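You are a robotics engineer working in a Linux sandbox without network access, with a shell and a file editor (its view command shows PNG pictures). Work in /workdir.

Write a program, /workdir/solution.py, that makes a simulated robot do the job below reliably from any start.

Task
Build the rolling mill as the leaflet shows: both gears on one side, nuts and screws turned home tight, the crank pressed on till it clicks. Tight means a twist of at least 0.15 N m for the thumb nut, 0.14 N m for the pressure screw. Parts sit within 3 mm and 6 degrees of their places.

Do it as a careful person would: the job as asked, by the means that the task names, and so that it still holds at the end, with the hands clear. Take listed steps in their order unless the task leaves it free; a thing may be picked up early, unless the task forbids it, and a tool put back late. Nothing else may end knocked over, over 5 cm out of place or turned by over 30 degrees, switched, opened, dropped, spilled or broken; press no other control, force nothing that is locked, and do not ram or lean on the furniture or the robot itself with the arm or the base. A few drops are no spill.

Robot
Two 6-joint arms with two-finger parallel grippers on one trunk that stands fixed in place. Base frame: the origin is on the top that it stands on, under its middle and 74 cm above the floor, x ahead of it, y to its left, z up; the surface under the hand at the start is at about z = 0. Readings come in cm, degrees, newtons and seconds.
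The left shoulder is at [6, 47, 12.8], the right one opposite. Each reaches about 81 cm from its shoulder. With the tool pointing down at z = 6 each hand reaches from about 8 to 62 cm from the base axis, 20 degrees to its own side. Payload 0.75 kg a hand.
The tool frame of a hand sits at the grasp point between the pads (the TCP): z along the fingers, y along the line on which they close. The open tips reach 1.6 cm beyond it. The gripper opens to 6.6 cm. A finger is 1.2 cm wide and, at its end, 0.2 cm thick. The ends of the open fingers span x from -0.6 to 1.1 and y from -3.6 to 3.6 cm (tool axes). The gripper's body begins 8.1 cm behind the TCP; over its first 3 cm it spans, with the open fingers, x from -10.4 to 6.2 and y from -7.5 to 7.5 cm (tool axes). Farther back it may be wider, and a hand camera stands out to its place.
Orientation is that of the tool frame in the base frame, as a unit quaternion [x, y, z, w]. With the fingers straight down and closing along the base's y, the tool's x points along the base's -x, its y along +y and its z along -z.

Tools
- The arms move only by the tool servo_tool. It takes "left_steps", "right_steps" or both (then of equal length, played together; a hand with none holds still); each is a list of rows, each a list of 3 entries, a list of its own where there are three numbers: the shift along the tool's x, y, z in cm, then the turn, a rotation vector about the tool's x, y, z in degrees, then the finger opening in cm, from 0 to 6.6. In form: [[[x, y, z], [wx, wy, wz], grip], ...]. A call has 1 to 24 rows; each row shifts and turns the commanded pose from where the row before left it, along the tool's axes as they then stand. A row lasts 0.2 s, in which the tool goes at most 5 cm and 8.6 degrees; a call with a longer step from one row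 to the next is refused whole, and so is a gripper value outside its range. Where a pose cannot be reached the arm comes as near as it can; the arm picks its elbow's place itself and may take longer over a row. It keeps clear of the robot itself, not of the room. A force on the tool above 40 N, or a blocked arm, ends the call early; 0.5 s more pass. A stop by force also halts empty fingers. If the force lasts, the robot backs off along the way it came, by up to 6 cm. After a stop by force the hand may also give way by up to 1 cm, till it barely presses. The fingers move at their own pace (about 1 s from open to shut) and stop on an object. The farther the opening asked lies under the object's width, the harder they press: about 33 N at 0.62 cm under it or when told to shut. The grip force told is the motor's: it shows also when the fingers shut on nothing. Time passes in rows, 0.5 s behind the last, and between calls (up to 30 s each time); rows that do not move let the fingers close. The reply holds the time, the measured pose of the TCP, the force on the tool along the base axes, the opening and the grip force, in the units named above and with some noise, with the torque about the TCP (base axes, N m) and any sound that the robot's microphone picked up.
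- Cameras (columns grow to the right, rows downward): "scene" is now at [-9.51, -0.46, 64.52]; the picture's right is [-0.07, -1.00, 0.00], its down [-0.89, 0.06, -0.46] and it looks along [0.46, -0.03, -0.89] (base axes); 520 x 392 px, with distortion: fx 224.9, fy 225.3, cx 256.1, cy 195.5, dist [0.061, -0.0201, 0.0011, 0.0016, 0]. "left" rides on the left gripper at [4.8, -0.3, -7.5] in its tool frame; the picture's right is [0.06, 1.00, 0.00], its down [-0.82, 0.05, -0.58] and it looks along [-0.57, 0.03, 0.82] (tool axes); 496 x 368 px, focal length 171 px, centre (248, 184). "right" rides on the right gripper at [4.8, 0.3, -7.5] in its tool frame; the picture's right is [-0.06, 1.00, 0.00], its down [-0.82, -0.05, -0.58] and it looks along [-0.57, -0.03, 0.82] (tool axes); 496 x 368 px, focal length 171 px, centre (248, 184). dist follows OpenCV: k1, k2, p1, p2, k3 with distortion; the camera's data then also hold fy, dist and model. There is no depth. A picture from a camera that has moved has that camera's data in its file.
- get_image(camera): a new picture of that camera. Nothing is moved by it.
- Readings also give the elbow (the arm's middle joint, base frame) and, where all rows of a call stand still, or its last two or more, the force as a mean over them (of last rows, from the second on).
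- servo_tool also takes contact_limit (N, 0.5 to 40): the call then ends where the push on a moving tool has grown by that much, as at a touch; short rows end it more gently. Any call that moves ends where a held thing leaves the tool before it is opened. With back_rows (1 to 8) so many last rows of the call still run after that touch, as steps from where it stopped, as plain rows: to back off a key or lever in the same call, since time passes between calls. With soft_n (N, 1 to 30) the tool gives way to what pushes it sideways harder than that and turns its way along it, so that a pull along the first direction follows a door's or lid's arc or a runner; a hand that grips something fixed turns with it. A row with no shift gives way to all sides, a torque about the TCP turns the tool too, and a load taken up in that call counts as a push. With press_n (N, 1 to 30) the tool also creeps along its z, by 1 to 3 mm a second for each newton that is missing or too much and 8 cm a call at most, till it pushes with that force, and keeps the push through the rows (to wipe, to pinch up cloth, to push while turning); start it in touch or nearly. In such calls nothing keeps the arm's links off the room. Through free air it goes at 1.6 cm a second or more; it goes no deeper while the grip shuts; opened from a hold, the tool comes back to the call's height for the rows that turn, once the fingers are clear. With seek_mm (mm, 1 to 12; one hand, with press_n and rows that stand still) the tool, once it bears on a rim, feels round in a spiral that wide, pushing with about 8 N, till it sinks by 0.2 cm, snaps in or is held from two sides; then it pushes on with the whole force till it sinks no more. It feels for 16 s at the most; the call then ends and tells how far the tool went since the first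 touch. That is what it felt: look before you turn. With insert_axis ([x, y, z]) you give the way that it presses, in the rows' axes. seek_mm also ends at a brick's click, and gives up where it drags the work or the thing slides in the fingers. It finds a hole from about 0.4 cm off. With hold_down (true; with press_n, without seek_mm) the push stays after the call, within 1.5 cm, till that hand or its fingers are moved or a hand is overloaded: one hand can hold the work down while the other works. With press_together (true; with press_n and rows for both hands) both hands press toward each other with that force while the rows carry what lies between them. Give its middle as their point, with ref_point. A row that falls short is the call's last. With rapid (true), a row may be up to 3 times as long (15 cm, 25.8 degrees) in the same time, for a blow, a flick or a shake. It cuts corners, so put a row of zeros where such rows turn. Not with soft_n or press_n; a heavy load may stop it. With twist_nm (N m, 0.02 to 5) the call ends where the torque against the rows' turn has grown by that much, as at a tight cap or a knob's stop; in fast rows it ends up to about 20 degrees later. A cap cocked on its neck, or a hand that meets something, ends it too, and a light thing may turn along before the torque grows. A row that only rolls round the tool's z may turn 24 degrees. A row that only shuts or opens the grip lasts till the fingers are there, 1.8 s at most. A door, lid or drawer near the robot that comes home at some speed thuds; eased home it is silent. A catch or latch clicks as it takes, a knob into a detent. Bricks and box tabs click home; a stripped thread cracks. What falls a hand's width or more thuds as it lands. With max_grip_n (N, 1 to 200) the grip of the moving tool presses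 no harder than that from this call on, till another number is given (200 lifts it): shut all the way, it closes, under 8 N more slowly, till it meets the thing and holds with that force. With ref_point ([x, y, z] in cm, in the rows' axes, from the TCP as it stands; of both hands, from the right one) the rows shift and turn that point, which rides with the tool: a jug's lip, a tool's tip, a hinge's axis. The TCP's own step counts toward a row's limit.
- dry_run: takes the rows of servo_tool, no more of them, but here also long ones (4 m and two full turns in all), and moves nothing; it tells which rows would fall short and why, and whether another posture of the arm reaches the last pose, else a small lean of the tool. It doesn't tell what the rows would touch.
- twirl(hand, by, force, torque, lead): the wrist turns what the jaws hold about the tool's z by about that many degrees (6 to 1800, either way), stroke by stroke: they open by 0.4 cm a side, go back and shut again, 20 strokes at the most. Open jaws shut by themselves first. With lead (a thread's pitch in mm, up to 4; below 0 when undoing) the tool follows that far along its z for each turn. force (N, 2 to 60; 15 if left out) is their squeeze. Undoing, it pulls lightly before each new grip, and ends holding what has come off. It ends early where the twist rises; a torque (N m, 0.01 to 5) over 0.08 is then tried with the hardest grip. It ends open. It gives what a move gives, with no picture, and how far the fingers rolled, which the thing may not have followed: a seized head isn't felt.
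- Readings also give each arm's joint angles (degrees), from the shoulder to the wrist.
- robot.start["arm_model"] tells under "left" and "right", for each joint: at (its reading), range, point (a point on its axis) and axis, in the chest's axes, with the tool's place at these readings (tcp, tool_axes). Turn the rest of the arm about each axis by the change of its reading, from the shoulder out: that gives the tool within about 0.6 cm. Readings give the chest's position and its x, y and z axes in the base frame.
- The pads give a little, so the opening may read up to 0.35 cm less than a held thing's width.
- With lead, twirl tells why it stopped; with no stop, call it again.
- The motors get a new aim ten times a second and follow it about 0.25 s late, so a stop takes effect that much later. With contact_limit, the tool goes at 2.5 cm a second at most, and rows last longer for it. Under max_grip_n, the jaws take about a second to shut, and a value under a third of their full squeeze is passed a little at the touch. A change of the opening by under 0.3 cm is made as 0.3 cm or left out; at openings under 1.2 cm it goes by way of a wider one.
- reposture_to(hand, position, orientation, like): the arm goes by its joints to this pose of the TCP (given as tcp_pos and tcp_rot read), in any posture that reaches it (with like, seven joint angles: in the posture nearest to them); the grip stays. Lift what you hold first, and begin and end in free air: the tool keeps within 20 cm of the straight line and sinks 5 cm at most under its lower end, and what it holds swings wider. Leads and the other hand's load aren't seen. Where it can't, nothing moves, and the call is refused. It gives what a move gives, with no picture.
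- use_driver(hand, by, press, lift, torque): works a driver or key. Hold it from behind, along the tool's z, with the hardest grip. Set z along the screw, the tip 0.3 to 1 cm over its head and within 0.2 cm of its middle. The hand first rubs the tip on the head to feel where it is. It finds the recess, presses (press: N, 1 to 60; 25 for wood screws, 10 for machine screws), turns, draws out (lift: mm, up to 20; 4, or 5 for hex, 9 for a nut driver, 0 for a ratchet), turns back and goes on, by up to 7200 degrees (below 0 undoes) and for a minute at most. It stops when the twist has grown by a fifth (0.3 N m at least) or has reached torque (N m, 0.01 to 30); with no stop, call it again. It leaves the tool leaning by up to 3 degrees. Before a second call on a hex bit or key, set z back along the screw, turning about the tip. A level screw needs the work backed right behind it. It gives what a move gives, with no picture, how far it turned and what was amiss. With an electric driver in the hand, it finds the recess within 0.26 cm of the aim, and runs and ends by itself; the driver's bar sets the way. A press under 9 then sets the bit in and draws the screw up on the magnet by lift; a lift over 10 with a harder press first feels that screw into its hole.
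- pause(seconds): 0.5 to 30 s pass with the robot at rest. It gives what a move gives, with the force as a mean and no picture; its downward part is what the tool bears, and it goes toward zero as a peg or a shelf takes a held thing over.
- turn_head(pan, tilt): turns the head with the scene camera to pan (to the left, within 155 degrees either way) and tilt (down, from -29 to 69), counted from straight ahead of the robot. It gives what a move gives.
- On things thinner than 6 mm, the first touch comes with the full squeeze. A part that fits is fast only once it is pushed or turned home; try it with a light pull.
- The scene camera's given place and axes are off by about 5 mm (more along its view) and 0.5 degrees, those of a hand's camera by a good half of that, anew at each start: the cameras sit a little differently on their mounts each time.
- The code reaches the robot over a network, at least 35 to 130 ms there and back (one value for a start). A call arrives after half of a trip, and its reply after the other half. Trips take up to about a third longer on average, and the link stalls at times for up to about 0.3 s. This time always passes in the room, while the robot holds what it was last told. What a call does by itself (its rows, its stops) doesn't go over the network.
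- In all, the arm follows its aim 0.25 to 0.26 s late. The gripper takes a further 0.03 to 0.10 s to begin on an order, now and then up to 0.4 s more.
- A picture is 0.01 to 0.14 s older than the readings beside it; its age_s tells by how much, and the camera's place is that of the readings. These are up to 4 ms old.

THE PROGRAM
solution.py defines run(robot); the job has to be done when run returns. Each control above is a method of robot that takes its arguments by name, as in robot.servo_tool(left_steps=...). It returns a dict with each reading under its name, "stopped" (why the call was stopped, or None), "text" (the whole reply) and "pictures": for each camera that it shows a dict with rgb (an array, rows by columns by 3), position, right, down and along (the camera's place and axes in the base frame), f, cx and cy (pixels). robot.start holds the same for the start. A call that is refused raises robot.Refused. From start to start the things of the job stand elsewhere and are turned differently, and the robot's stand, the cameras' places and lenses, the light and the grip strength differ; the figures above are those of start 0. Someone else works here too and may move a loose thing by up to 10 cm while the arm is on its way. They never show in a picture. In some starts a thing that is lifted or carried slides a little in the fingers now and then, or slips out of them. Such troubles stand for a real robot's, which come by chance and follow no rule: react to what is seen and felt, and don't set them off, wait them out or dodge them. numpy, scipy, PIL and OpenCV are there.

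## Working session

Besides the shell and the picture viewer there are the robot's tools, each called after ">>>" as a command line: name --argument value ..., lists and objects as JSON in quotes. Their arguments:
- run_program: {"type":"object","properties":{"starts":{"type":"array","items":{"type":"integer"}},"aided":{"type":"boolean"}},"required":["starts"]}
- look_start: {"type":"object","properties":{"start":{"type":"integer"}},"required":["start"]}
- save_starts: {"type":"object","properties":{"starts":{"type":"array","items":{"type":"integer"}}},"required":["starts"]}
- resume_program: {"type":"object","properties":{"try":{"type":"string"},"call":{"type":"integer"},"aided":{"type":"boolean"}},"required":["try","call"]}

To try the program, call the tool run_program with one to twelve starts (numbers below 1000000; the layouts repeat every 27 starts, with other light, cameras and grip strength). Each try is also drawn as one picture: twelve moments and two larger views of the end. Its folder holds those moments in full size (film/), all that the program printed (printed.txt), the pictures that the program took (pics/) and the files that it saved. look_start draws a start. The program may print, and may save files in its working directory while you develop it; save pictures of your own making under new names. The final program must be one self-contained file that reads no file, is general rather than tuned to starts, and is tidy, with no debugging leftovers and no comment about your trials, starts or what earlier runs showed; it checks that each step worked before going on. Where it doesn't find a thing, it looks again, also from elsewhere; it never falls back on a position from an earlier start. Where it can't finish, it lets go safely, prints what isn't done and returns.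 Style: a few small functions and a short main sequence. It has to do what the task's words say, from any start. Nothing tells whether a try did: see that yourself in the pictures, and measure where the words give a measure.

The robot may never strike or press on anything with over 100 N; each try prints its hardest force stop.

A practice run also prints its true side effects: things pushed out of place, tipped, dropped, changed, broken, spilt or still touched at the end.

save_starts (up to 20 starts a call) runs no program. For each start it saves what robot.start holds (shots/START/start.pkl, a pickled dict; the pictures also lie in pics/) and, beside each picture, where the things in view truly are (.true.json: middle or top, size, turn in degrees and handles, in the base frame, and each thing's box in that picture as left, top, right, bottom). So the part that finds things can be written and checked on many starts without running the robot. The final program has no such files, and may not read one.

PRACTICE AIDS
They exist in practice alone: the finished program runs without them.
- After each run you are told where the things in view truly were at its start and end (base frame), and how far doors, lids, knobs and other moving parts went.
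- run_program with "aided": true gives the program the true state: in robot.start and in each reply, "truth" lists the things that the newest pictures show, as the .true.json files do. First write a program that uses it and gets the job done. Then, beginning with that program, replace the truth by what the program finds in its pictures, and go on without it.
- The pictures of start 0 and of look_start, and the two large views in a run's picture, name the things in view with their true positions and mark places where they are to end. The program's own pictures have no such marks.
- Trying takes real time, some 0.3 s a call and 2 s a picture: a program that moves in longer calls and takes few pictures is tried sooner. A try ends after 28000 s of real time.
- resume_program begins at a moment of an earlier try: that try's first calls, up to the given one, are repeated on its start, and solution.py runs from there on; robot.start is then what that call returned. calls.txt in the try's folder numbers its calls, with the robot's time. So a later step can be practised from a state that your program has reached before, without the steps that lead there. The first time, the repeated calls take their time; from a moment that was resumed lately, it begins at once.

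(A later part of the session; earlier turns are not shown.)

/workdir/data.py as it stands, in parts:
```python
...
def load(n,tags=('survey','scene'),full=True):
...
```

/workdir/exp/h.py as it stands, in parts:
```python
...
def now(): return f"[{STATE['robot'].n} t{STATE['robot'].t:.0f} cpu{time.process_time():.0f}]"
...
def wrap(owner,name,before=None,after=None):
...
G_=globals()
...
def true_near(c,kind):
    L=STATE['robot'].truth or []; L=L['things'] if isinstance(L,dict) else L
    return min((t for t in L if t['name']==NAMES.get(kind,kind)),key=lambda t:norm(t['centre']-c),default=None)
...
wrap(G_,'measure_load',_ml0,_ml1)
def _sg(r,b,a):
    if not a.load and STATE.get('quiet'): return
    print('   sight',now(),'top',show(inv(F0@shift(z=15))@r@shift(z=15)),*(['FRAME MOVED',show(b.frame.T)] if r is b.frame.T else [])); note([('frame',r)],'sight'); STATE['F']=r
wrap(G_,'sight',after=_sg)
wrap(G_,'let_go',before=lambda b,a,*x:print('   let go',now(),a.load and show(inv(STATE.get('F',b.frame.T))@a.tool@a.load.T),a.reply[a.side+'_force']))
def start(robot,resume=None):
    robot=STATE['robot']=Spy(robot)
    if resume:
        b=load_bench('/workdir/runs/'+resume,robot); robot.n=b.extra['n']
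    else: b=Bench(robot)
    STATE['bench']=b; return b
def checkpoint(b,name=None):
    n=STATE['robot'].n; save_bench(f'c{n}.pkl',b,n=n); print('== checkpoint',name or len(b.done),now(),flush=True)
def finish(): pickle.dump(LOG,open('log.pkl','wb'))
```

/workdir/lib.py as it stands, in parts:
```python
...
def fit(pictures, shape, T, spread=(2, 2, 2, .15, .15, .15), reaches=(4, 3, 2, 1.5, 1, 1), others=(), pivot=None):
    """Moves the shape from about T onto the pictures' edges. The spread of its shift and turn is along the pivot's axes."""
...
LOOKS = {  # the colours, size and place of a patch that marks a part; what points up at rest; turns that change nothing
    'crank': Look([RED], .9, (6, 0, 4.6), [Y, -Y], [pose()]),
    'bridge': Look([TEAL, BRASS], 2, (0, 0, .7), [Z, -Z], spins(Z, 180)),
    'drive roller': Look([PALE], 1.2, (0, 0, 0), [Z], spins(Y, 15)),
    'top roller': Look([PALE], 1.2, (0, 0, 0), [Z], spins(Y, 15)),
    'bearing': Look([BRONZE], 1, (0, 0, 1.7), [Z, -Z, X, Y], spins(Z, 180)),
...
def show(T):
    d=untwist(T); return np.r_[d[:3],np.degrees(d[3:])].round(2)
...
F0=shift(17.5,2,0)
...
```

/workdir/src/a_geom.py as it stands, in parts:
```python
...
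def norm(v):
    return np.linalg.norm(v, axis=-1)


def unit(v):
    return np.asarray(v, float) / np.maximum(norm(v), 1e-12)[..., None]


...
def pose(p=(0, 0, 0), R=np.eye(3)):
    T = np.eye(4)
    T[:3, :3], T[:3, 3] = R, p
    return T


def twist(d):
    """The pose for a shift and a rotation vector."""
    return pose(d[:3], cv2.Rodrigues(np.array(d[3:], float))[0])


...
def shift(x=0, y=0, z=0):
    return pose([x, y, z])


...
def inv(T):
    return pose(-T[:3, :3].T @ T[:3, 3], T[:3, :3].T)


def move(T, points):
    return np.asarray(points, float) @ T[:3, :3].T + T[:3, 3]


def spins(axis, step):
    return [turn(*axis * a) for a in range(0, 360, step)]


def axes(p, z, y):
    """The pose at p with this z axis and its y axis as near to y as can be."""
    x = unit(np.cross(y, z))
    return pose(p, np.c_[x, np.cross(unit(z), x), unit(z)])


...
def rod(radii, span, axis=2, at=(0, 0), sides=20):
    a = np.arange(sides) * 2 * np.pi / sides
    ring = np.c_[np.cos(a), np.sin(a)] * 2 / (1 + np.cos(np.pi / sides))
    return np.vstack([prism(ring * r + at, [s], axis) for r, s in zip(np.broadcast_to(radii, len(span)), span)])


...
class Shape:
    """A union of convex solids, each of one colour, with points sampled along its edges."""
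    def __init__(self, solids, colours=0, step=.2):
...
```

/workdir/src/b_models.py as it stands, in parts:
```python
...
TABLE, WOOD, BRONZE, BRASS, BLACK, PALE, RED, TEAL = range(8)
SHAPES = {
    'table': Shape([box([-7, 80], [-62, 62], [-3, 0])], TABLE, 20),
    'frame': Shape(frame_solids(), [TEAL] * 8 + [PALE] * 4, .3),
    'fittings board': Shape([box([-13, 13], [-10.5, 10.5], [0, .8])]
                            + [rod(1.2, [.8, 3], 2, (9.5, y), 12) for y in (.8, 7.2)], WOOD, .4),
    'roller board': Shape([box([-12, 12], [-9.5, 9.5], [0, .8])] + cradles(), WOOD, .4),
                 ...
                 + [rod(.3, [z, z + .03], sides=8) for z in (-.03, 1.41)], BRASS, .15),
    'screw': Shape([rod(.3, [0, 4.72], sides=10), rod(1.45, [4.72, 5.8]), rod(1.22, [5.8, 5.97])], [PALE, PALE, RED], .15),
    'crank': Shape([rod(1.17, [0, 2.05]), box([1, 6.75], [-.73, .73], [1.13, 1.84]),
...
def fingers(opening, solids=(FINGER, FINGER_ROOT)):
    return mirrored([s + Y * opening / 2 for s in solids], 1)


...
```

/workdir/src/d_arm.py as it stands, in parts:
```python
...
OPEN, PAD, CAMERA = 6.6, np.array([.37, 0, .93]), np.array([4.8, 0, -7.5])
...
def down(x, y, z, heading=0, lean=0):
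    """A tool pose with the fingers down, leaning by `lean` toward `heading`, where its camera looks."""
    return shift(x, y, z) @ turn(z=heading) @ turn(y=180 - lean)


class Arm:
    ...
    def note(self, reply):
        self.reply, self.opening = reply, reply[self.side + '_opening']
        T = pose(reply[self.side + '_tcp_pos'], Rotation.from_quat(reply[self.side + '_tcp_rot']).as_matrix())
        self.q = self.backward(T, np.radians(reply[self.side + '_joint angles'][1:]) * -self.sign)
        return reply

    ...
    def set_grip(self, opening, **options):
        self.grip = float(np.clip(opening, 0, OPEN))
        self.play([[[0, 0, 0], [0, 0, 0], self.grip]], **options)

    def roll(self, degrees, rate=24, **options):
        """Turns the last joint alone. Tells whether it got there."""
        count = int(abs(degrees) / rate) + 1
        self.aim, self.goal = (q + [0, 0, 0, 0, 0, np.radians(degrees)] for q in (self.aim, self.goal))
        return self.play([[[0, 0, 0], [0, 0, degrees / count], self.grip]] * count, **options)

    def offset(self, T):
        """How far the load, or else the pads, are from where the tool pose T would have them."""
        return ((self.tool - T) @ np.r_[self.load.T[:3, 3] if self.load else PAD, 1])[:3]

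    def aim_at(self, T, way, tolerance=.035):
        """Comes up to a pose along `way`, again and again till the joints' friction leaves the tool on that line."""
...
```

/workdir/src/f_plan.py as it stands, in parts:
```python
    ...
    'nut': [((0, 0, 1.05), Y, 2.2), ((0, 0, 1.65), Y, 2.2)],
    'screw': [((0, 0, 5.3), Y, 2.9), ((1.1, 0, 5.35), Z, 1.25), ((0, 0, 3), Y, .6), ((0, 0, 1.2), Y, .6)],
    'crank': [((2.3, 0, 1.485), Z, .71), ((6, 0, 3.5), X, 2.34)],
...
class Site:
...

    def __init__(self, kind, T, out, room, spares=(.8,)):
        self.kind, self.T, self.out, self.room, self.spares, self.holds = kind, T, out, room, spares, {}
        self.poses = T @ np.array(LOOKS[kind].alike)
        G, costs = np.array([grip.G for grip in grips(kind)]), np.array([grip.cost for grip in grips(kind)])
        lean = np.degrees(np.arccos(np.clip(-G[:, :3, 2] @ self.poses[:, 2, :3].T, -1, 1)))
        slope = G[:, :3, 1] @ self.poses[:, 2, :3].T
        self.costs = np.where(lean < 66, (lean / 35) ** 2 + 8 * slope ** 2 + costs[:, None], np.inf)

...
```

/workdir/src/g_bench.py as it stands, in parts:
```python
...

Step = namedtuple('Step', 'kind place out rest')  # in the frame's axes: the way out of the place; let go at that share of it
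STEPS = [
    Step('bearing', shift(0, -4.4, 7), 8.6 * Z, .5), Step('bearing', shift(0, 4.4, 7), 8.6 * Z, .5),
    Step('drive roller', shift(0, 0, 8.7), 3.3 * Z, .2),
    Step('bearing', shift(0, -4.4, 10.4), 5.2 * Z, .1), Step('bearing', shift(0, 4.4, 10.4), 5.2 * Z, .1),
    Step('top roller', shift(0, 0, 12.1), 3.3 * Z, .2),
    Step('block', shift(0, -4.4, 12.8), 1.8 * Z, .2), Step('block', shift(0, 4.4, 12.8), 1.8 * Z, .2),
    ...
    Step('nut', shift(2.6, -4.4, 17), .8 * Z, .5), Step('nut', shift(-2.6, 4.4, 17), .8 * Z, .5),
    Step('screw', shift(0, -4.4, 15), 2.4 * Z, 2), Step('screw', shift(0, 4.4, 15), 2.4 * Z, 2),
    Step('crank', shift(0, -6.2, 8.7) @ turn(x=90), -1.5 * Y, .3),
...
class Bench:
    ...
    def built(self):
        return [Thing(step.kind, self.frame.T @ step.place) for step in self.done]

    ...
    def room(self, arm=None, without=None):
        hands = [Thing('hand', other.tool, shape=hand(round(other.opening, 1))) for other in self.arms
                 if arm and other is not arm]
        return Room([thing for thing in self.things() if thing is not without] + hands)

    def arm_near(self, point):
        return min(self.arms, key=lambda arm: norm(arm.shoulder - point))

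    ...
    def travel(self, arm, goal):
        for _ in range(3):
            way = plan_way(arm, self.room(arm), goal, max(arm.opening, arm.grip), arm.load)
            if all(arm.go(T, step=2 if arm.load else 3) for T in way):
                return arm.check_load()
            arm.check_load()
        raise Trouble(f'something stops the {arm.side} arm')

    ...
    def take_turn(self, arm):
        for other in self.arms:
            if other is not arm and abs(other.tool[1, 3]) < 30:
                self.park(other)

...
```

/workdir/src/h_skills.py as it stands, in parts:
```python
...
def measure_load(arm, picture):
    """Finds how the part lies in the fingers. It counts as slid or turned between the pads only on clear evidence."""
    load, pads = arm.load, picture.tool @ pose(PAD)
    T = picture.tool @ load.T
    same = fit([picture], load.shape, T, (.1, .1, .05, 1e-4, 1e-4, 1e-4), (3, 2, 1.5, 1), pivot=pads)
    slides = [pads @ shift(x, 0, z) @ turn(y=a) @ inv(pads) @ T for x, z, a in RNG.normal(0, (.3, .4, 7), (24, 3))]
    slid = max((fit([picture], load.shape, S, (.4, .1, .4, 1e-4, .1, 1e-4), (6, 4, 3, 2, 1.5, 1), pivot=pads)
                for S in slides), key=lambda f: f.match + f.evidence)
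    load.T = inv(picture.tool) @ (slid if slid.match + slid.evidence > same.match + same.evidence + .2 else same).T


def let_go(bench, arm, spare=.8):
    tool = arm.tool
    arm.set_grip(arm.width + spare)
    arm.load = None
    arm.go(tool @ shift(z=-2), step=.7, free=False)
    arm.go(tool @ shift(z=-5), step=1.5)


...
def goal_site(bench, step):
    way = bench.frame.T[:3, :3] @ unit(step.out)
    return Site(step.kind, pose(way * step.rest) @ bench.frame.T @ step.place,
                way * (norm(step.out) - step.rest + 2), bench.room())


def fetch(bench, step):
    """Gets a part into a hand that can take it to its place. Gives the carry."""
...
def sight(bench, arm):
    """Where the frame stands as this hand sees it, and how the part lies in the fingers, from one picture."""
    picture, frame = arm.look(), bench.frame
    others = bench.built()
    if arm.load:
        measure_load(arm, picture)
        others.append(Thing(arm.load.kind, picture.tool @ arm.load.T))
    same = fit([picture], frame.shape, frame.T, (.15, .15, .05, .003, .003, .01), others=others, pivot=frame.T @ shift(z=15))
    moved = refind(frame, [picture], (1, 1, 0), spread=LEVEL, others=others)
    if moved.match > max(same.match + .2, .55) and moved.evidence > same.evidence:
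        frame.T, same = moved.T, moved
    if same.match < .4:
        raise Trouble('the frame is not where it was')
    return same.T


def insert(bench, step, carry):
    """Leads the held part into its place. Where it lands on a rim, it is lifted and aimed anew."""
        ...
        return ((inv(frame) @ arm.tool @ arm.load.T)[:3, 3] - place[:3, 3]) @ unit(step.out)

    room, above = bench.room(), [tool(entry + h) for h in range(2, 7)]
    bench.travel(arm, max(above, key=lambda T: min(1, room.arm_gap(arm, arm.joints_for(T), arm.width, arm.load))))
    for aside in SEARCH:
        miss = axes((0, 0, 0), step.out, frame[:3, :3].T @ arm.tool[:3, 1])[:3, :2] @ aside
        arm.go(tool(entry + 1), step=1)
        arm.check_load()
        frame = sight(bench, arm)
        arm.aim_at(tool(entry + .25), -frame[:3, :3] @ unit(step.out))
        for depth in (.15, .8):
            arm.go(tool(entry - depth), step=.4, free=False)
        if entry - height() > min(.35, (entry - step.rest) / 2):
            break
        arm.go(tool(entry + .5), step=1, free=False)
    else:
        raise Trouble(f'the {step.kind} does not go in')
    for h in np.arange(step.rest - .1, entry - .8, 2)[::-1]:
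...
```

View /workdir/v/a.png

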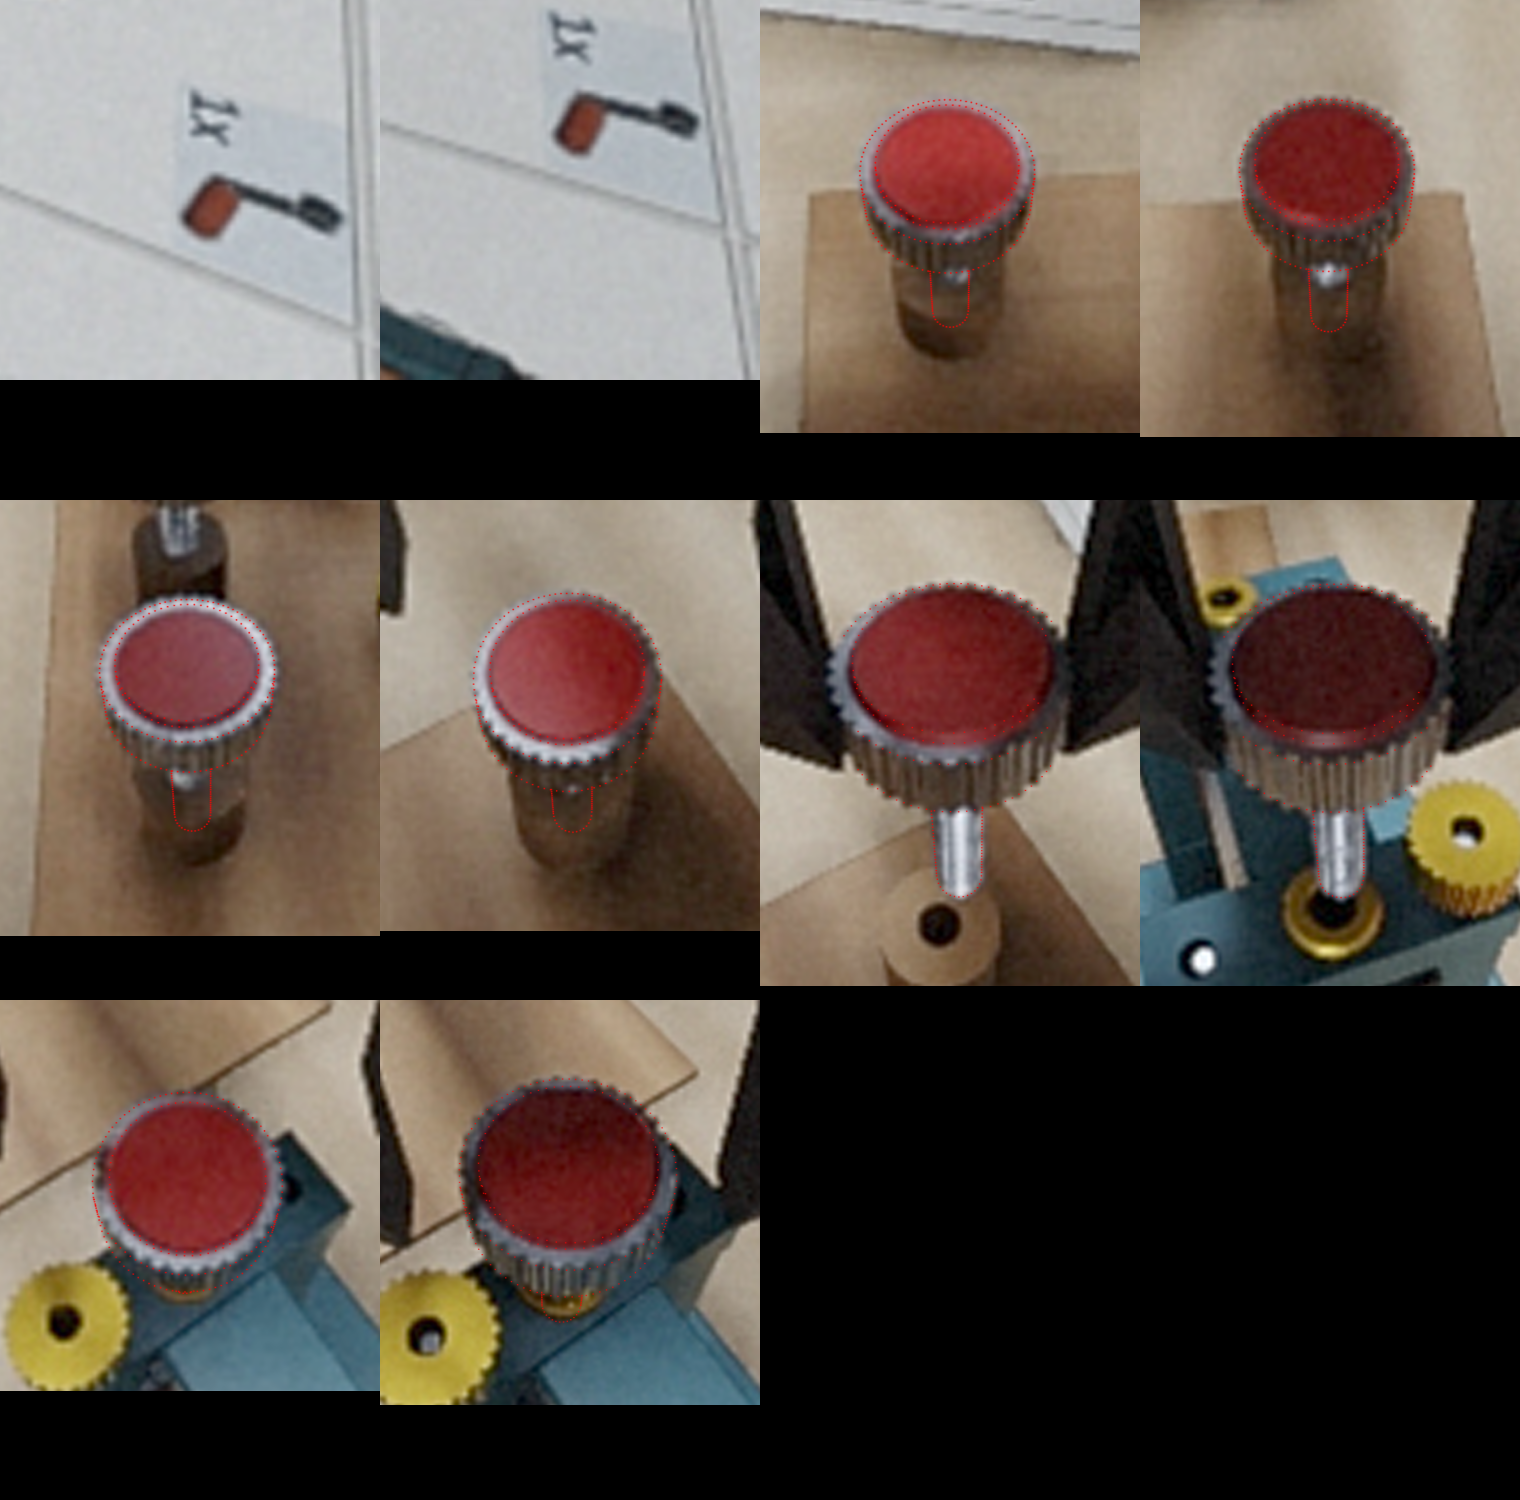

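```bash
cd /workdir; cat > sub.py <<'E'
def sub(f,a,b):
    f='/workdir/'+f; s=open(f).read(); assert s.count(a)==1,(f,a,s.count(a)); open(f,'w').write(s.replace(a,b))
E
python3 - <<'E'
from sub import sub
sub('src/b_models.py' if 'screw' in open('src/b_models.py').read() else 'src/a_geom.py',"""Shape([rod(.3, [0, 4.72], sides=10), rod(1.45, [4.72, 5.8]), rod(1.22, [5.8, 5.97])], [PALE, PALE, RED], .15),""","""Shape([rod([.3, .4, .4], [0, .1, 4.8], sides=12), rod(1.5, [4.8, 5.8]), rod(1.22, [5.8, 6])],
                   [PALE, PALE, RED], .15),""")
sub('src/f_plan.py',"[((0, 0, 5.3), Y, 2.9), ((1.1, 0, 5.35), Z, 1.25), ((0, 0, 3), Y, .6), ((0, 0, 1.2), Y, .6)]","[((0, 0, 5.4), Y, 3.), ((1.1, 0, 5.4), Z, 1.2), ((0, 0, 3), Y, .8), ((0, 0, 1.2), Y, .8)]")
sub('src/g_bench.py',"Step('screw', shift(0, -4.4, 15), 2.4 * Z, 2), Step('screw', shift(0, 4.4, 15), 2.4 * Z, 2),","Step('screw', shift(0, -4.4, 15), 2.4 * Z, .7), Step('screw', shift(0, 4.4, 15), 2.4 * Z, .7),")
sub('src/g_bench.py',"# in the frame's axes: the way out of the place; let go at that share of it","# in the frame's axes; a part is let go `rest` along its way out")
sub('src/h_skills.py',"""    same = fit([picture], load.shape, T, (.1, .1, .05, 1e-4, 1e-4, 1e-4), (3, 2, 1.5, 1), pivot=pads)""","""    sway = .03 if load.kind in ('screw', 'crank') else 1e-4
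    same = fit([picture], load.shape, T, (.1, .1, .05, sway, sway, sway), (3, 2, 1.5, 1), pivot=pads)""")
sub('src/h_skills.py',"(.4, .1, .4, 1e-4, .1, 1e-4)","(.4, .1, .4, sway, .1, sway)")
sub('src/f_plan.py',"""    def __init__(self, kind, T, out, room, spares=(.8,)):
        self.kind, self.T, self.out, self.room, self.spares, self.holds = kind, T, out, room, spares, {}
        self.poses = T @ np.array(LOOKS[kind].alike)""","""    def __init__(self, kind, T, out, room, spares=(.8,), alike=None):
        self.kind, self.T, self.out, self.room, self.spares, self.holds = kind, T, out, room, spares, {}
        self.poses = T @ np.array(alike or LOOKS[kind].alike)""")
sub('src/h_skills.py',"""                way * (norm(step.out) - step.rest + 2), bench.room())""","""                way * (norm(step.out) - step.rest + 2), bench.room(), alike=step.kind == 'crank' and spins(Z, 15))""")
sub('src/d_arm.py',"""    def offset(self, T):""","""    def twist(self):
        \"\"\"The torque against a turn to the right about the fingers.\"\"\"
        return -self.tool[:3, 2] @ self.reply[self.side + '_moment']

    def offset(self, T):""")
E
cat > src/i_fasten.py <<'E'


# ---------------------------------------------------------------- fastening

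KNOBS = {'nut': (2.2, 2.35), 'screw': (3., 6.5)}  # the knob's width and the tool's height over the part's place


def height_of(bench, arm, step):
    """The frame as this hand sees it and how far out of its place the part stands."""
    picture, frame, shape = *sight(bench, arm), SHAPES[step.kind]
    along = frame @ axes(step.place[:3, 3], step.out, X)
    fits = [fit([picture], shape, frame @ pose(unit(step.out) * h) @ step.place, (.05, .05, .3, 1e-4, 1e-4, 1e-4),
                (4, 3, 2, 1.5, 1), bench.built(), along) for h in np.arange(0, norm(step.out), .4)]
    seen = max(fits, key=lambda f: f.evidence)
    return frame, (inv(along) @ seen.T)[2, 3], seen


def regrip(bench, arm, step, roll, aside=0):
    """Opens, rolls the wrist back and shuts on the knob's middle. Gives the part's height."""
    width, up = KNOBS[step.kind]
    arm.set_grip(width + 1.6)
    arm.roll(roll - np.degrees(arm.goal[5]))
    frame, height, seen = height_of(bench, arm, step)
    tool = axes(move(frame @ step.place, up * Z), -Z, arm.tool[:3, 1]) @ shift(x=-aside)
    if norm(arm.offset(tool) * [1, 1, .5]) > .15:
        arm.aim_at(tool, -Z, .07)
    arm.set_grip(0, max_grip_n=200)
    return height


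def screw_home(bench, step):
    """Turns a nut or screw down, stroke by stroke, and pulls it tight."""
    (width, up), (x, y, z) = KNOBS[step.kind], (bench.frame.T @ step.place)[:3, 3]
    arm = bench.arm_near([x, y, z])
    arm.grip = width + 1.6
    bench.take_turn(arm)
    bench.travel(arm, down(x, y, z + up + 3, -arm.sign * 60))
    for _ in range(14):
        height = regrip(bench, arm, step, -165)
        if not arm.roll(330, 14, twist_nm=.15) and height < .3:
            break
    for _ in range(2):
        regrip(bench, arm, step, -60, PAD[0])
        slack = arm.twist()
        for _ in range(6):
            arm.roll(3)
            print('   snug', np.degrees(arm.q[5]).round(1), round(arm.twist() - slack, 3), arm.opening, arm.tool[:3, 3])
            if arm.twist() - slack > .4:
                break
    arm.width = width
    let_go(bench, arm, 1.6)
E
python3 - <<'E'
from sub import sub
sub('src/h_skills.py',"""    return same.T


def insert""","""    return picture, same.T


def insert""")
sub('src/h_skills.py',"        frame = sight(bench, arm)\n","        _, frame = sight(bench, arm)\n")
sub('exp/h.py',"""def _sg(r,b,a):
""","""def _sg(r,b,a):
    r=r[1]; STATE['F']=r
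""")
sub('exp/h.py',"def start(robot","""def _ho(r,b,a,st):
    t=true_near(move(r[2].T,SHAPES[st.kind].centre),st.kind); note([(st.kind,r[2].T)],'height')
    print('   height',now(),st.kind,'%.2f m%.2f e%.2f'%(r[1],r[2].match,r[2].evidence),'F',show(inv(F0)@r[0])[[0,1,5]],t and t['centre'])
wrap(G_,'height_of',after=_ho)
def start(robot""")
E
cat > exp/e14.py <<'E'
def run(robot):
    STATE['quiet']=1
    b=start(robot,'028_start2/c775.pkl')
    try:
        b.done=STEPS[:10]; screw_home(b,STEPS[11]); b.done.append(STEPS[11])
        for step in (STEPS[10],STEPS[12]):
            insert(b,step,fetch(b,step)); screw_home(b,step); b.done.append(step); checkpoint(b)
    finally: finish(); checkpoint(b,'end')
E
./build.sh exp/h.py exp/e14.py
```

```text
(no output)
```

>>> resume_program --try "028_start2" --call 775 --aided true

```text
start 2: the program ran to its end; ended at 1696 s after 217 calls; force stops 0; side effects: none; picture: runs/029_start2/film.png
truly, at the start (base frame, cm): bronze bearing middle [2.9, -12.8, 2.5], turned 92.0 degrees; bronze bearing middle [5.0, -23.0, 2.5], turned -90.0 degrees; bronze bearing middle [5.7, -32.9, 2.5], turned 96.0 degrees; bronze bearing middle [14.5, -13.7, 2.5], turned -52.0 degrees; pressure block middle [11.8, -23.0, 1.9], turned -90.0 degrees; pressure block middle [11.8, -29.8, 1.9], turned -90.0 degrees; drive roller middle [3.0, 25.7, 2.9], turned -84.0 degrees; top roller middle [9.6, 25.7, 2.9], turned -85.0 degrees; mill bridge middle [20.4, 31.4, 1.7], turned 37.0 degrees; thumb nut middle [24.8, -11.2, 0.7], turned 67.0 degrees; pressure screw middle [24.0, -15.8, 3.8], turned 90.0 degrees; thumb nut middle [17.9, -21.0, 1.5], turned 90.0 degrees; pressure screw middle [24.0, -22.2, 3.8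], turned 90.0 degrees; mill crank middle [21.5, -29.2, 2.0], turned 0.0 degrees; mill frame middle [17.5, 2.0, 8.9], turned -90.0 degrees; rolling mill leaflet middle [45.5, -4.7, 13.3], turned -104.0 degrees
truly, at the end (base frame, cm): bronze bearing middle [17.4, -2.4, 12.2], turned 90.0 degrees; bronze bearing middle [17.5, -2.3, 8.7], turned -90.0 degrees; pressure block middle [17.5, -2.4, 14.0], turned -90.0 degrees; pressure block middle [17.5, 6.4, 14.0], turned -90.0 degrees; drive roller middle [17.5, 1.8, 8.6], turned -81.0 degrees; top roller middle [17.5, 2.8, 12.0], turned -83.0 degrees; mill bridge middle [17.4, 1.9, 16.5], turned -90.0 degrees; pressure screw middle [17.4, -2.5, 18.1], turned 105.0 degrees; thumb nut middle [14.9, 6.4, 17.7], turned 72.0 degrees; pressure screw middle [17.4, 6.3, 18.1], turned 121.0 degrees; mill crank middle [21.5, -29.2, 2.0], turned 0.0 degrees; mill frame middle [17.5, 2.0, 8.9], turned -90.0 degrees; fittings board middle [14.5, -23.0, 1.5], turned -90.0 degrees; roller board middle [11.4, 24.7, 1.6], turned -98.0 degrees; rolling mill leaflet middle [45.5, -4.7, 13.3], turned -104.0 degrees
19.31]
   snug -46.5 0.231 2.04 [14.95  6.35 19.31]
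   snug -43.9 0.223 2.04 [14.96  6.34 19.31]
   let go [903 t1544 cpu33] None [0.5, -5.0, 3.4]
== checkpoint 12 [906 t1547 cpu33]
  examined [914 t1565 cpu35] right screw [ 23.99 -22.22   3.8 ] up [ 0. -0.  1.] 0.5 3
  pick [914 t1565 cpu35] right screw lean 20>20 cost 1.0 to [17.47  6.41 15.7 ]
   load [923 t1578 cpu36] moved [ 0.04  0.08  0.08  1.44 -0.15 -0.01] est [ 24.07 -22.25   8.02] tilt 1.7 TRUE [24.1, -22.3, 8.0] 2 90.0
   picked [923 t1578 cpu36] 2.87 vs plan [-0.    0.08  0.16  1.44 -0.42 -0.  ]
   load [928 t1587 cpu36] moved [-0.04 -0.03 -0.   -0.21  0.3   0.12] est [17.49  6.47 21.73] tilt 0.4 TRUE [17.5, 6.5, 21.7] 1 136.0
   sight [928 t1587 cpu37] top [-0.07  0.04  0.01 -0.05  0.04  0.09]
   aimed [931 t1594 cpu37] [0.01 0.03 0.05]
   let go [934 t1597 cpu37] [-0.05  4.38 15.64  0.13 -0.03 75.41] [2.3, 10.3, 2.7]
   height [942 t1609 cpu39] screw 0.56 m0.68 e0.36 F [-0.06  0.04 -0.01] [17.4, 6.3, 18.6]
   aimed [945 t1615 cpu39] [-0.02  0.03  0.04]
   height [950 t1626 cpu40] screw 0.43 m0.55 e0.32 F [-0.03 -0.   -0.01] [17.4, 6.3, 18.5]
   height [955 t1639 cpu41] screw 0.30 m0.60 e0.34 F [-0.07  0.03 -0.05] [17.4, 6.3, 18.4]
   height [960 t1651 cpu43] screw 0.21 m0.59 e0.33 F [-0.07  0.04 -0.07] [17.4, 6.3, 18.3]
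   height [965 t1664 cpu44] screw 0.06 m0.57 e0.33 F [-0.05  0.03 -0.09] [17.4, 6.3, 18.2]
   ! [967 t1670 cpu44] servo_tool stopped in row 10 (left hand): the torque grew by the amount asked; the commanded pose is now the measured one stopped in row 10 (left hand): the torque grew by the amount asked; the commanded pose is now the measured one
   height [970 t1672 cpu45] screw 0.06 m0.57 e0.33 F [-0.06  0.08  0.12] [17.4, 6.3, 18.1]
   aimed [973 t1678 cpu45] [ 0.05  0.01 -0.11]
   snug -59.2 0.169 2.86 [17.76  6.23 21.37]
   snug -56.4 0.259 2.86 [17.75  6.22 21.37]
   snug -53.7 0.238 2.86 [17.75  6.2  21.37]
   snug -50.5 0.309 2.86 [17.74  6.19 21.37]
   snug -47.7 0.289 2.86 [17.72  6.16 21.34]
   snug -46.1 0.537 2.86 [17.71  6.15 21.35]
   height [983 t1686 cpu46] screw 0.12 m0.60 e0.35 F [-0.04  0.08  0.24] [17.4, 6.3, 18.1]
   snug -59.9 0.358 2.87 [17.79  6.23 21.42]
   snug -56.0 0.247 2.87 [17.74  6.22 21.42]
   snug -52.9 0.227 2.86 [17.69  6.24 21.41]
   snug -50.3 0.327 2.86 [17.64  6.24 21.41]
   snug -48.1 0.428 2.86 [17.62  6.23 21.41]
   let go [989 t1693 cpu46] None [-0.3, -7.5, -0.1]
== checkpoint 13 [992 t1696 cpu46]
== checkpoint end [992 t1696 cpu46]
```

```bash
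cd /workdir; head -85 runs/029_start2/printed.txt | cut -c1-170; python3 vw.py 029_start2 775 990
```

```text
   height [780 t1321 cpu2] screw 0.30 m0.75 e0.40 F [-0.04  0.01 -0.  ] [17.4, -2.5, 18.1]
   aimed [781 t1324 cpu2] [0.04 0.03 0.08]
   ! [783 t1328 cpu2] servo_tool stopped in row 10 (right hand): the torque grew by the amount asked; the commanded pose is now the measured one stopped in row 10 (right 
   height [786 t1330 cpu3] screw 0.23 m0.67 e0.32 F [-0.05  0.01  0.06] [17.4, -2.5, 18.1]
   ! [788 t1334 cpu3] servo_tool stopped in row 2 (right hand): the torque grew by the amount asked; the commanded pose is now the measured one stopped in row 2 (right ha
   height [791 t1336 cpu4] screw 0.11 m0.55 e0.32 F [-0.02  0.01 -0.01] [17.4, -2.5, 18.1]
   aimed [794 t1343 cpu4] [-0.04 -0.03 -0.07]
   snug -60.0 0.311 2.87 [17.11 -2.19 21.42]
   snug -57.3 0.32 2.87 [17.12 -2.18 21.41]
   snug -54.5 0.31 2.87 [17.14 -2.17 21.42]
   snug -51.3 0.36 2.87 [17.14 -2.17 21.42]
   snug -48.4 0.31 2.87 [17.21 -2.18 21.43]
   snug -45.0 0.301 2.87 [17.23 -2.19 21.44]
   height [804 t1351 cpu5] screw 0.17 m0.47 e0.31 F [ 0.01 -0.01 -0.06] [17.4, -2.5, 18.1]
   snug -59.8 0.39 2.86 [17.2  -2.26 21.53]
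   snug -57.3 0.409 2.86 [17.16 -2.22 21.53]
   let go [807 t1355 cpu5] None [1.9, 6.5, 0.5]
  examined [817 t1385 cpu16] right nut [ 17.86 -21.02   1.53] up [ 0. -0.  1.] 0.75 3
  pick [817 t1385 cpu22] right nut lean 10>10 cost 1.4 to [14.87  6.41 17.5 ]
   load [827 t1405 cpu22] moved [ 0.19 -0.07  0.07  0.    0.   -0.  ] est [ 17.96 -20.97   5.64] tilt 0.7 TRUE [18.0, -21.0, 5.7] 1 90.0
   picked [827 t1405 cpu22] 2.04 vs plan [ 0.14 -0.07  0.01  0.    0.   -0.  ]
   load [832 t1414 cpu23] moved [-0.01 -0.    0.01 -0.    0.   -0.  ] est [14.84  6.37 19.55] tilt 0.3 TRUE [14.9, 6.4, 19.6] 0 93.0
   sight [832 t1414 cpu24] top [-0.1  -0.01  0.    0.01 -0.02 -0.31]
   aimed [835 t1420 cpu24] [ 0.03  0.01 -0.03]
   let go [837 t1422 cpu24] [-2.57  4.45 17.6   0.36 -0.25 74.76] [3.1, 11.1, 5.6]
   height [845 t1435 cpu25] nut 0.53 m0.86 e0.67 F [-0.07 -0.01  0.21] [14.9, 6.4, 18.3]
   aimed [847 t1439 cpu25] [0.06 0.01 0.06]
   height [852 t1451 cpu26] nut 0.44 m0.63 e0.53 F [-0.07  0.02  0.04] [14.9, 6.4, 18.2]
   height [857 t1463 cpu27] nut 0.37 m0.74 e0.58 F [-0.04  0.04  0.15] [14.9, 6.4, 18.1]
   height [862 t1475 cpu28] nut 0.28 m0.79 e0.54 F [-0.09  0.03  0.21] [14.9, 6.4, 18.0]
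   height [867 t1487 cpu29] nut 0.22 m0.70 e0.59 F [-0.05  0.06  0.07] [14.9, 6.4, 17.9]
   height [872 t1499 cpu30] nut 0.13 m0.76 e0.56 F [-0.08  0.04  0.13] [14.9, 6.4, 17.8]
   height [877 t1511 cpu31] nut 0.01 m0.77 e0.55 F [-0.07  0.05  0.1 ] [14.9, 6.4, 17.8]
   ! [879 t1517 cpu31] servo_tool stopped in row 17 (left hand): the torque grew by the amount asked; the commanded pose is now the measured one stopped in row 17 (left h
   height [882 t1520 cpu32] nut 0.10 m0.80 e0.60 F [-0.11  0.06  0.26] [14.9, 6.4, 17.7]
   aimed [886 t1528 cpu32] [-0.02  0.04  0.01]
   snug -59.4 0.2 2.07 [15.02  6.33 19.37]
   snug -56.4 0.171 2.07 [15.01  6.32 19.37]
   snug -53.1 0.07 2.06 [14.99  6.32 19.37]
   snug -50.1 0.08 2.06 [14.98  6.33 19.35]
   snug -47.8 0.191 2.04 [14.97  6.33 19.35]
   snug -45.2 0.25 2.04 [14.97  6.33 19.35]
   height [896 t1536 cpu33] nut 0.13 m0.81 e0.57 F [-0.09  0.09  0.25] [14.9, 6.4, 17.7]
   snug -58.6 0.212 2.07 [15.03  6.34 19.32]
   snug -55.2 0.171 2.07 [15.01  6.34 19.32]
   snug -51.7 0.122 2.06 [14.98  6.33 19.32]
   snug -49.1 0.141 2.06 [14.97  6.34 19.31]
   snug -46.5 0.231 2.04 [14.95  6.35 19.31]
   snug -43.9 0.223 2.04 [14.96  6.34 19.31]
   let go [903 t1544 cpu33] None [0.5, -5.0, 3.4]
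== checkpoint 12 [906 t1547 cpu33]
  examined [914 t1565 cpu35] right screw [ 23.99 -22.22   3.8 ] up [ 0. -0.  1.] 0.5 3
  pick [914 t1565 cpu35] right screw lean 20>20 cost 1.0 to [17.47  6.41 15.7 ]
   load [923 t1578 cpu36] moved [ 0.04  0.08  0.08  1.44 -0.15 -0.01] est [ 24.07 -22.25   8.02] tilt 1.7 TRUE [24.1, -22.3, 8.0] 2 90.0
   picked [923 t1578 cpu36] 2.87 vs plan [-0.    0.08  0.16  1.44 -0.42 -0.  ]
   load [928 t1587 cpu36] moved [-0.04 -0.03 -0.   -0.21  0.3   0.12] est [17.49  6.47 21.73] tilt 0.4 TRUE [17.5, 6.5, 21.7] 1 136.0
   sight [928 t1587 cpu37] top [-0.07  0.04  0.01 -0.05  0.04  0.09]
   aimed [931 t1594 cpu37] [0.01 0.03 0.05]
   let go [934 t1597 cpu37] [-0.05  4.38 15.64  0.13 -0.03 75.41] [2.3, 10.3, 2.7]
   height [942 t1609 cpu39] screw 0.56 m0.68 e0.36 F [-0.06  0.04 -0.01] [17.4, 6.3, 18.6]
   aimed [945 t1615 cpu39] [-0.02  0.03  0.04]
   height [950 t1626 cpu40] screw 0.43 m0.55 e0.32 F [-0.03 -0.   -0.01] [17.4, 6.3, 18.5]
   height [955 t1639 cpu41] screw 0.30 m0.60 e0.34 F [-0.07  0.03 -0.05] [17.4, 6.3, 18.4]
   height [960 t1651 cpu43] screw 0.21 m0.59 e0.33 F [-0.07  0.04 -0.07] [17.4, 6.3, 18.3]
   height [965 t1664 cpu44] screw 0.06 m0.57 e0.33 F [-0.05  0.03 -0.09] [17.4, 6.3, 18.2]
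   ! [967 t1670 cpu44] servo_tool stopped in row 10 (left hand): the torque grew by the amount asked; the commanded pose is now the measured one stopped in row 10 (left h
   height [970 t1672 cpu45] screw 0.06 m0.57 e0.33 F [-0.06  0.08  0.12] [17.4, 6.3, 18.1]
   aimed [973 t1678 cpu45] [ 0.05  0.01 -0.11]
   snug -59.2 0.169 2.86 [17.76  6.23 21.37]
   snug -56.4 0.259 2.86 [17.75  6.22 21.37]
   snug -53.7 0.238 2.86 [17.75  6.2  21.37]
   snug -50.5 0.309 2.86 [17.74  6.19 21.37]
   snug -47.7 0.289 2.86 [17.72  6.16 21.34]
   snug -46.1 0.537 2.86 [17.71  6.15 21.35]
   height [983 t1686 cpu46] screw 0.12 m0.60 e0.35 F [-0.04  0.08  0.24] [17.4, 6.3, 18.1]
   snug -59.9 0.358 2.87 [17.79  6.23 21.42]
   snug -56.0 0.247 2.87 [17.74  6.22 21.42]
   snug -52.9 0.227 2.86 [17.69  6.24 21.41]
   snug -50.3 0.327 2.86 [17.64  6.24 21.41]
   snug -48.1 0.428 2.86 [17.62  6.23 21.41]
   let go [989 t1693 cpu46] None [-0.3, -7.5, -0.1]
== checkpoint 13 [992 t1696 cpu46]
== checkpoint end [992 t1696 cpu46]
[780, 786, 791, 804, 817, 827, 832, 845, 852, 857, 862, 867]
```

```bash
cd /workdir; python3 - <<'E'
import pickle
for run in ('027_start2','028_start2','029_start2'):
  for e in pickle.load(open(f'runs/{run}/log.pkl','rb')):
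    L=e['truth'] or []; L=L['things'] if isinstance(L,dict) else L
    s=[(t['name'][:7],t['centre'][1],t['centre'][2],t['yaw']) for t in L if t['name'] in('thumb nut','pressure screw') and t['centre'][2]>15]
    if s: print(run[:3],e['n'],s)
print(L[0])
E
grep -n "turned\|snug" runs/027_start2/printed.txt | cut -c1-200 | head -20
```

```text
027 546 [('thumb n', -2.4, 18.3, 54.0)]
027 547 [('thumb n', -2.4, 18.3, 54.0)]
027 554 [('thumb n', -2.4, 18.2, 84.0)]
027 555 [('thumb n', -2.4, 18.2, 84.0)]
027 563 [('thumb n', -2.4, 18.1, 114.0)]
027 564 [('thumb n', -2.4, 18.1, 114.0)]
027 569 [('thumb n', -2.4, 18.0, 145.0)]
027 570 [('thumb n', -2.4, 18.0, 145.0)]
027 575 [('thumb n', -2.4, 17.9, 176.0)]
027 576 [('thumb n', -2.4, 17.9, 176.0)]
027 581 [('thumb n', -2.4, 17.8, -153.0)]
027 582 [('thumb n', -2.4, 17.8, -153.0)]
027 587 [('thumb n', -2.4, 17.8, 68.0)]
027 588 [('thumb n', -2.4, 17.8, 68.0)]
027 593 [('thumb n', -2.4, 17.8, -71.0)]
027 594 [('thumb n', -2.4, 17.8, -71.0)]
027 599 [('thumb n', -2.4, 17.7, 149.0)]
027 600 [('thumb n', -2.4, 17.7, 149.0)]
027 605 [('thumb n', -2.4, 17.7, 34.0)]
027 606 [('thumb n', -2.4, 17.7, 34.0)]
027 617 [('thumb n', -2.4, 17.7, 34.0)]
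027 624 [('thumb n', -2.4, 17.7, 34.0)]
027 642 [('thumb n', -2.4, 17.7, 34.0), ('pressur', -2.5, 20.8, 66.0)]
027 650 [('thumb n', -2.4, 17.7, 34.0), ('pressur', -2.5, 21.5, 65.0)]
027 660 [('thumb n', -2.4, 17.7, 34.0), ('pressur', -2.6, 21.4, 65.0)]
027 668 [('thumb n', -2.4, 17.7, 34.0), ('pressur', -2.6, 21.5, 66.0)]
027 677 [('thumb n', -2.4, 17.7, 34.0), ('pressur', -2.6, 21.5, 65.0)]
027 686 [('thumb n', -2.4, 17.7, 34.0), ('pressur', -2.6, 21.3, 65.0)]
027 703 [('thumb n', -2.4, 17.7, 34.0), ('pressur', -2.5, 21.3, 64.0)]
027 712 [('thumb n', -2.4, 17.7, 34.0), ('pressur', -2.5, 21.6, 64.0)]
027 719 [('thumb n', -2.4, 17.7, 34.0), ('pressur', -2.7, 21.6, 64.0)]
027 727 [('thumb n', -2.4, 17.7, 34.0), ('pressur', -2.7, 21.6, 64.0)]
028 620 [('thumb n', -2.4, 17.7, 34.0)]
028 632 [('thumb n', -2.4, 17.7, 29.0)]
028 639 [('thumb n', -2.4, 17.7, 28.0)]
028 646 [('thumb n', -2.4, 17.7, 27.0)]
028 653 [('thumb n', -2.4, 17.7, 27.0)]
028 660 [('thumb n', -2.4, 17.7, 27.0)]
028 667 [('thumb n', -2.4, 17.7, 27.0)]
028 673 [('thumb n', -2.4, 17.7, 27.0)]
028 697 [('thumb n', -2.4, 17.7, 27.0), ('pressur', -2.4, 21.2, 100.0)]
028 709 [('thumb n', -2.4, 17.7, 27.0), ('pressur', -2.4, 21.4, 100.0)]
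028 717 [('thumb n', -2.4, 17.7, 27.0), ('pressur', -2.2, 21.4, 100.0)]
028 727 [('thumb n', -2.4, 17.7, 27.0), ('pressur', -2.5, 21.5, 100.0)]
028 741 [('thumb n', -2.4, 17.7, 27.0), ('pressur', -2.5, 18.6, 101.0)]
028 742 [('thumb n', -2.4, 17.7, 27.0), ('pressur', -2.5, 18.6, 101.0)]
028 750 [('thumb n', -2.4, 17.7, 27.0), ('pressur', -2.5, 18.5, 131.0)]
028 751 [('thumb n', -2.4, 17.7, 27.0), ('pressur', -2.5, 18.5, 131.0)]
028 757 [('thumb n', -2.4, 17.7, 27.0), ('pressur', -2.5, 18.4, 162.0)]
028 758 [('thumb n', -2.4, 17.7, 27.0), ('pressur', -2.5, 18.4, 162.0)]
028 763 [('thumb n', -2.4, 17.7, 27.0), ('pressur', -2.5, 18.3, -168.0)]
028 764 [('thumb n', -2.4, 17.7, 27.0), ('pressur', -2.5, 18.3, -168.0)]
028 772 [('thumb n', -2.4, 17.7, 27.0), ('pressur', -2.5, 18.1, -137.0)]
029 780 [('thumb n', -2.4, 17.7, 27.0), ('pressur', -2.5, 18.1, -132.0)]
029 786 [('thumb n', -2.4, 17.7, 27.0), ('pressur', -2.5, 18.1, 112.0)]
029 791 [('thumb n', -2.4, 17.7, 27.0), ('pressur', -2.5, 18.1, 115.0)]
029 804 [('thumb n', -2.4, 17.7, 27.0), ('pressur', -2.5, 18.1, 105.0)]
029 812 [('pressur', -2.5, 18.1, 105.0)]
029 814 [('pressur', -2.5, 18.1, 105.0)]
029 817 [('pressur', -2.5, 18.1, 105.0)]
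029 820 [('pressur', -2.5, 18.1, 105.0)]
029 827 [('pressur', -2.5, 18.1, 105.0)]
029 832 [('thumb n', -2.4, 17.7, 27.0), ('pressur', -2.5, 18.1, 105.0), ('thumb n', 6.4, 19.6, 93.0)]
029 845 [('thumb n', -2.4, 17.7, 27.0), ('pressur', -2.5, 18.1, 105.0), ('thumb n', 6.4, 18.3, 92.0)]
029 852 [('thumb n', -2.4, 17.7, 27.0), ('pressur', -2.5, 18.1, 105.0), ('thumb n', 6.4, 18.2, 123.0)]
029 857 [('thumb n', -2.4, 17.7, 27.0), ('pressur', -2.5, 18.1, 105.0), ('thumb n', 6.4, 18.1, 157.0)]
029 862 [('thumb n', -2.4, 17.7, 27.0), ('pressur', -2.5, 18.1, 105.0), ('thumb n', 6.4, 18.0, -171.0)]
029 867 [('thumb n', -2.4, 17.7, 27.0), ('pressur', -2.5, 18.1, 105.0), ('thumb n', 6.4, 17.9, -139.0)]
029 872 [('thumb n', -2.4, 17.7, 27.0), ('pressur', -2.5, 18.1, 105.0), ('thumb n', 6.4, 17.8, -109.0)]
029 877 [('thumb n', -2.4, 17.7, 27.0), ('pressur', -2.5, 18.1, 105.0), ('thumb n', 6.4, 17.8, -78.0)]
029 882 [('thumb n', -2.4, 17.7, 27.0), ('pressur', -2.5, 18.1, 105.0), ('thumb n', 6.4, 17.7, 74.0)]
029 896 [('thumb n', -2.4, 17.7, 27.0), ('pressur', -2.5, 18.1, 105.0), ('thumb n', 6.4, 17.7, 73.0)]
029 909 [('pressur', -2.5, 18.1, 105.0), ('thumb n', 6.4, 17.7, 72.0)]
029 911 [('pressur', -2.5, 18.1, 105.0), ('thumb n', 6.4, 17.7, 72.0)]
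029 914 [('pressur', -2.5, 18.1, 105.0), ('thumb n', 6.4, 17.7, 72.0)]
029 916 [('pressur', -2.5, 18.1, 105.0), ('thumb n', 6.4, 17.7, 72.0)]
029 923 [('pressur', -2.5, 18.1, 105.0), ('thumb n', 6.4, 17.7, 72.0)]
029 928 [('pressur', -2.5, 18.1, 105.0), ('thumb n', 6.4, 17.7, 72.0), ('pressur', 6.5, 21.7, 136.0)]
029 942 [('pressur', -2.5, 18.1, 105.0), ('thumb n', 6.4, 17.7, 72.0), ('pressur', 6.3, 18.6, 136.0)]
029 950 [('pressur', -2.5, 18.1, 105.0), ('thumb n', 6.4, 17.7, 72.0), ('pressur', 6.3, 18.5, 167.0)]
029 955 [('pressur', -2.5, 18.1, 105.0), ('thumb n', 6.4, 17.7, 72.0), ('pressur', 6.3, 18.4, -162.0)]
029 960 [('pressur', -2.5, 18.1, 105.0), ('thumb n', 6.4, 17.7, 72.0), ('pressur', 6.3, 18.3, -133.0)]
029 965 [('pressur', -2.5, 18.1, 105.0), ('thumb n', 6.4, 17.7, 72.0), ('pressur', 6.3, 18.2, -101.0)]
029 970 [('pressur', -2.5, 18.1, 105.0), ('thumb n', 6.4, 17.7, 72.0), ('pressur', 6.3, 18.1, 135.0)]
029 983 [('pressur', -2.5, 18.1, 105.0), ('thumb n', 6.4, 17.7, 72.0), ('pressur', 6.3, 18.1, 121.0)]
{'name': 'bronze bearing', 'centre': [17.5, 6.5, 8.7], 'size': [2.7, 3.8, 3.4], 'yaw': -90.0, 'tilt': 0, 'foot_top_z': [7.0, 10.4]}
3:0 [551 t983 cpu2] h [ 0.   -0.02  0.54] m0.86 [20.1, -2.4, 18.3] turned 330.0 tq 0.017 -0.048 pos [-0.06  0.03 -0.21] 2.07 33.2 [0.7, 4.4, -2.2] F [-0.05  0.01 -0.02]
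6:1 [560 t998 cpu2] h [0.02 0.03 0.55] m0.81 [20.1, -2.4, 18.2] turned 329.3 tq -0.016 0.004 pos [-0.03 -0.01 -0.44] 2.07 33.3 [2.3, 4.7, -0.4] F [-0.09  0.01  0.02]
7:2 [566 t1008 cpu3] h [-0.01  0.01  0.44] m0.87 [20.1, -2.4, 18.1] turned 329.0 tq -0.014 -0.042 pos [-0.05  0.04 -0.38] 2.07 33.1 [0.5, 2.4, -0.2] F [-0.07 -0.01 -0.06]
8:3 [572 t1019 cpu4] h [0.02 0.04 0.37] m0.82 [20.1, -2.4, 18.0] turned 329.3 tq -0.028 -0.028 pos [-0.09 -0.07 -0.35] 2.07 32.8 [1.7, 2.0, 2.0] F [-0.06  0.   -0.07]
9:4 [578 t1029 cpu5] h [0.02 0.02 0.27] m0.88 [20.1, -2.4, 17.9] turned 329.4 tq 0.037 -0.008 pos [-0.05 -0.07 -0.3 ] 2.07 32.8 [1.5, 5.5, 1.0] F [-0.08 -0.   -0.03]
10:5 [584 t1041 cpu6] h [0.01 0.02 0.15] m0.89 [20.1, -2.4, 17.8] turned 139.5 tq -0.003 -0.061 pos [-0.07  0.1  -0.29] 2.07 32.9 [0.3, 3.2, -0.3] F [-0.07  0.03 -0.05]
11:6 [590 t1051 cpu7] h [-0.02  0.    0.09] m0.83 [20.1, -2.4, 17.8] turned 139.5 tq 0.032 -0.046 pos [-0.07  0.17 -0.27] 2.04 33.3 [2.7, 6.6, 0.0] F [-0.08 -0.01 -0.03]
12:7 [596 t1061 cpu8] h [0.02 0.01 0.08] m0.83 [20.1, -2.4, 17.8] turned 139.4 tq -0.005 -0.02 pos [-0.05  0.1  -0.28] 2.06 32.9 [3.6, 6.8, 0.1] F [-0.06  0.   -0.04]
14:8 [602 t1073 cpu8] h [0.01 0.02 0.04] m0.80 [20.1, -2.4, 17.7] turned 128.2 tq -0.058 0.126 pos [-0.07  0.04 -0.3 ] 2.02 32.9 [-1.1, -4.2, 0.5] F [-0.07  0.01 -0.  ]
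15:   0.0 lag 1.87 -0.066;   0.8 lag 2.1 -0.134;   1.8 lag 2.09 -0.127;   2.8 lag 2.09 -0.094;   4.0 lag 1.87 -0.063;   5.0 lag 1.88 -0.083;   5.9 lag 1.95 -0.133;   6.7 lag 2.19 -0.104;9 [615 t1084 c
```

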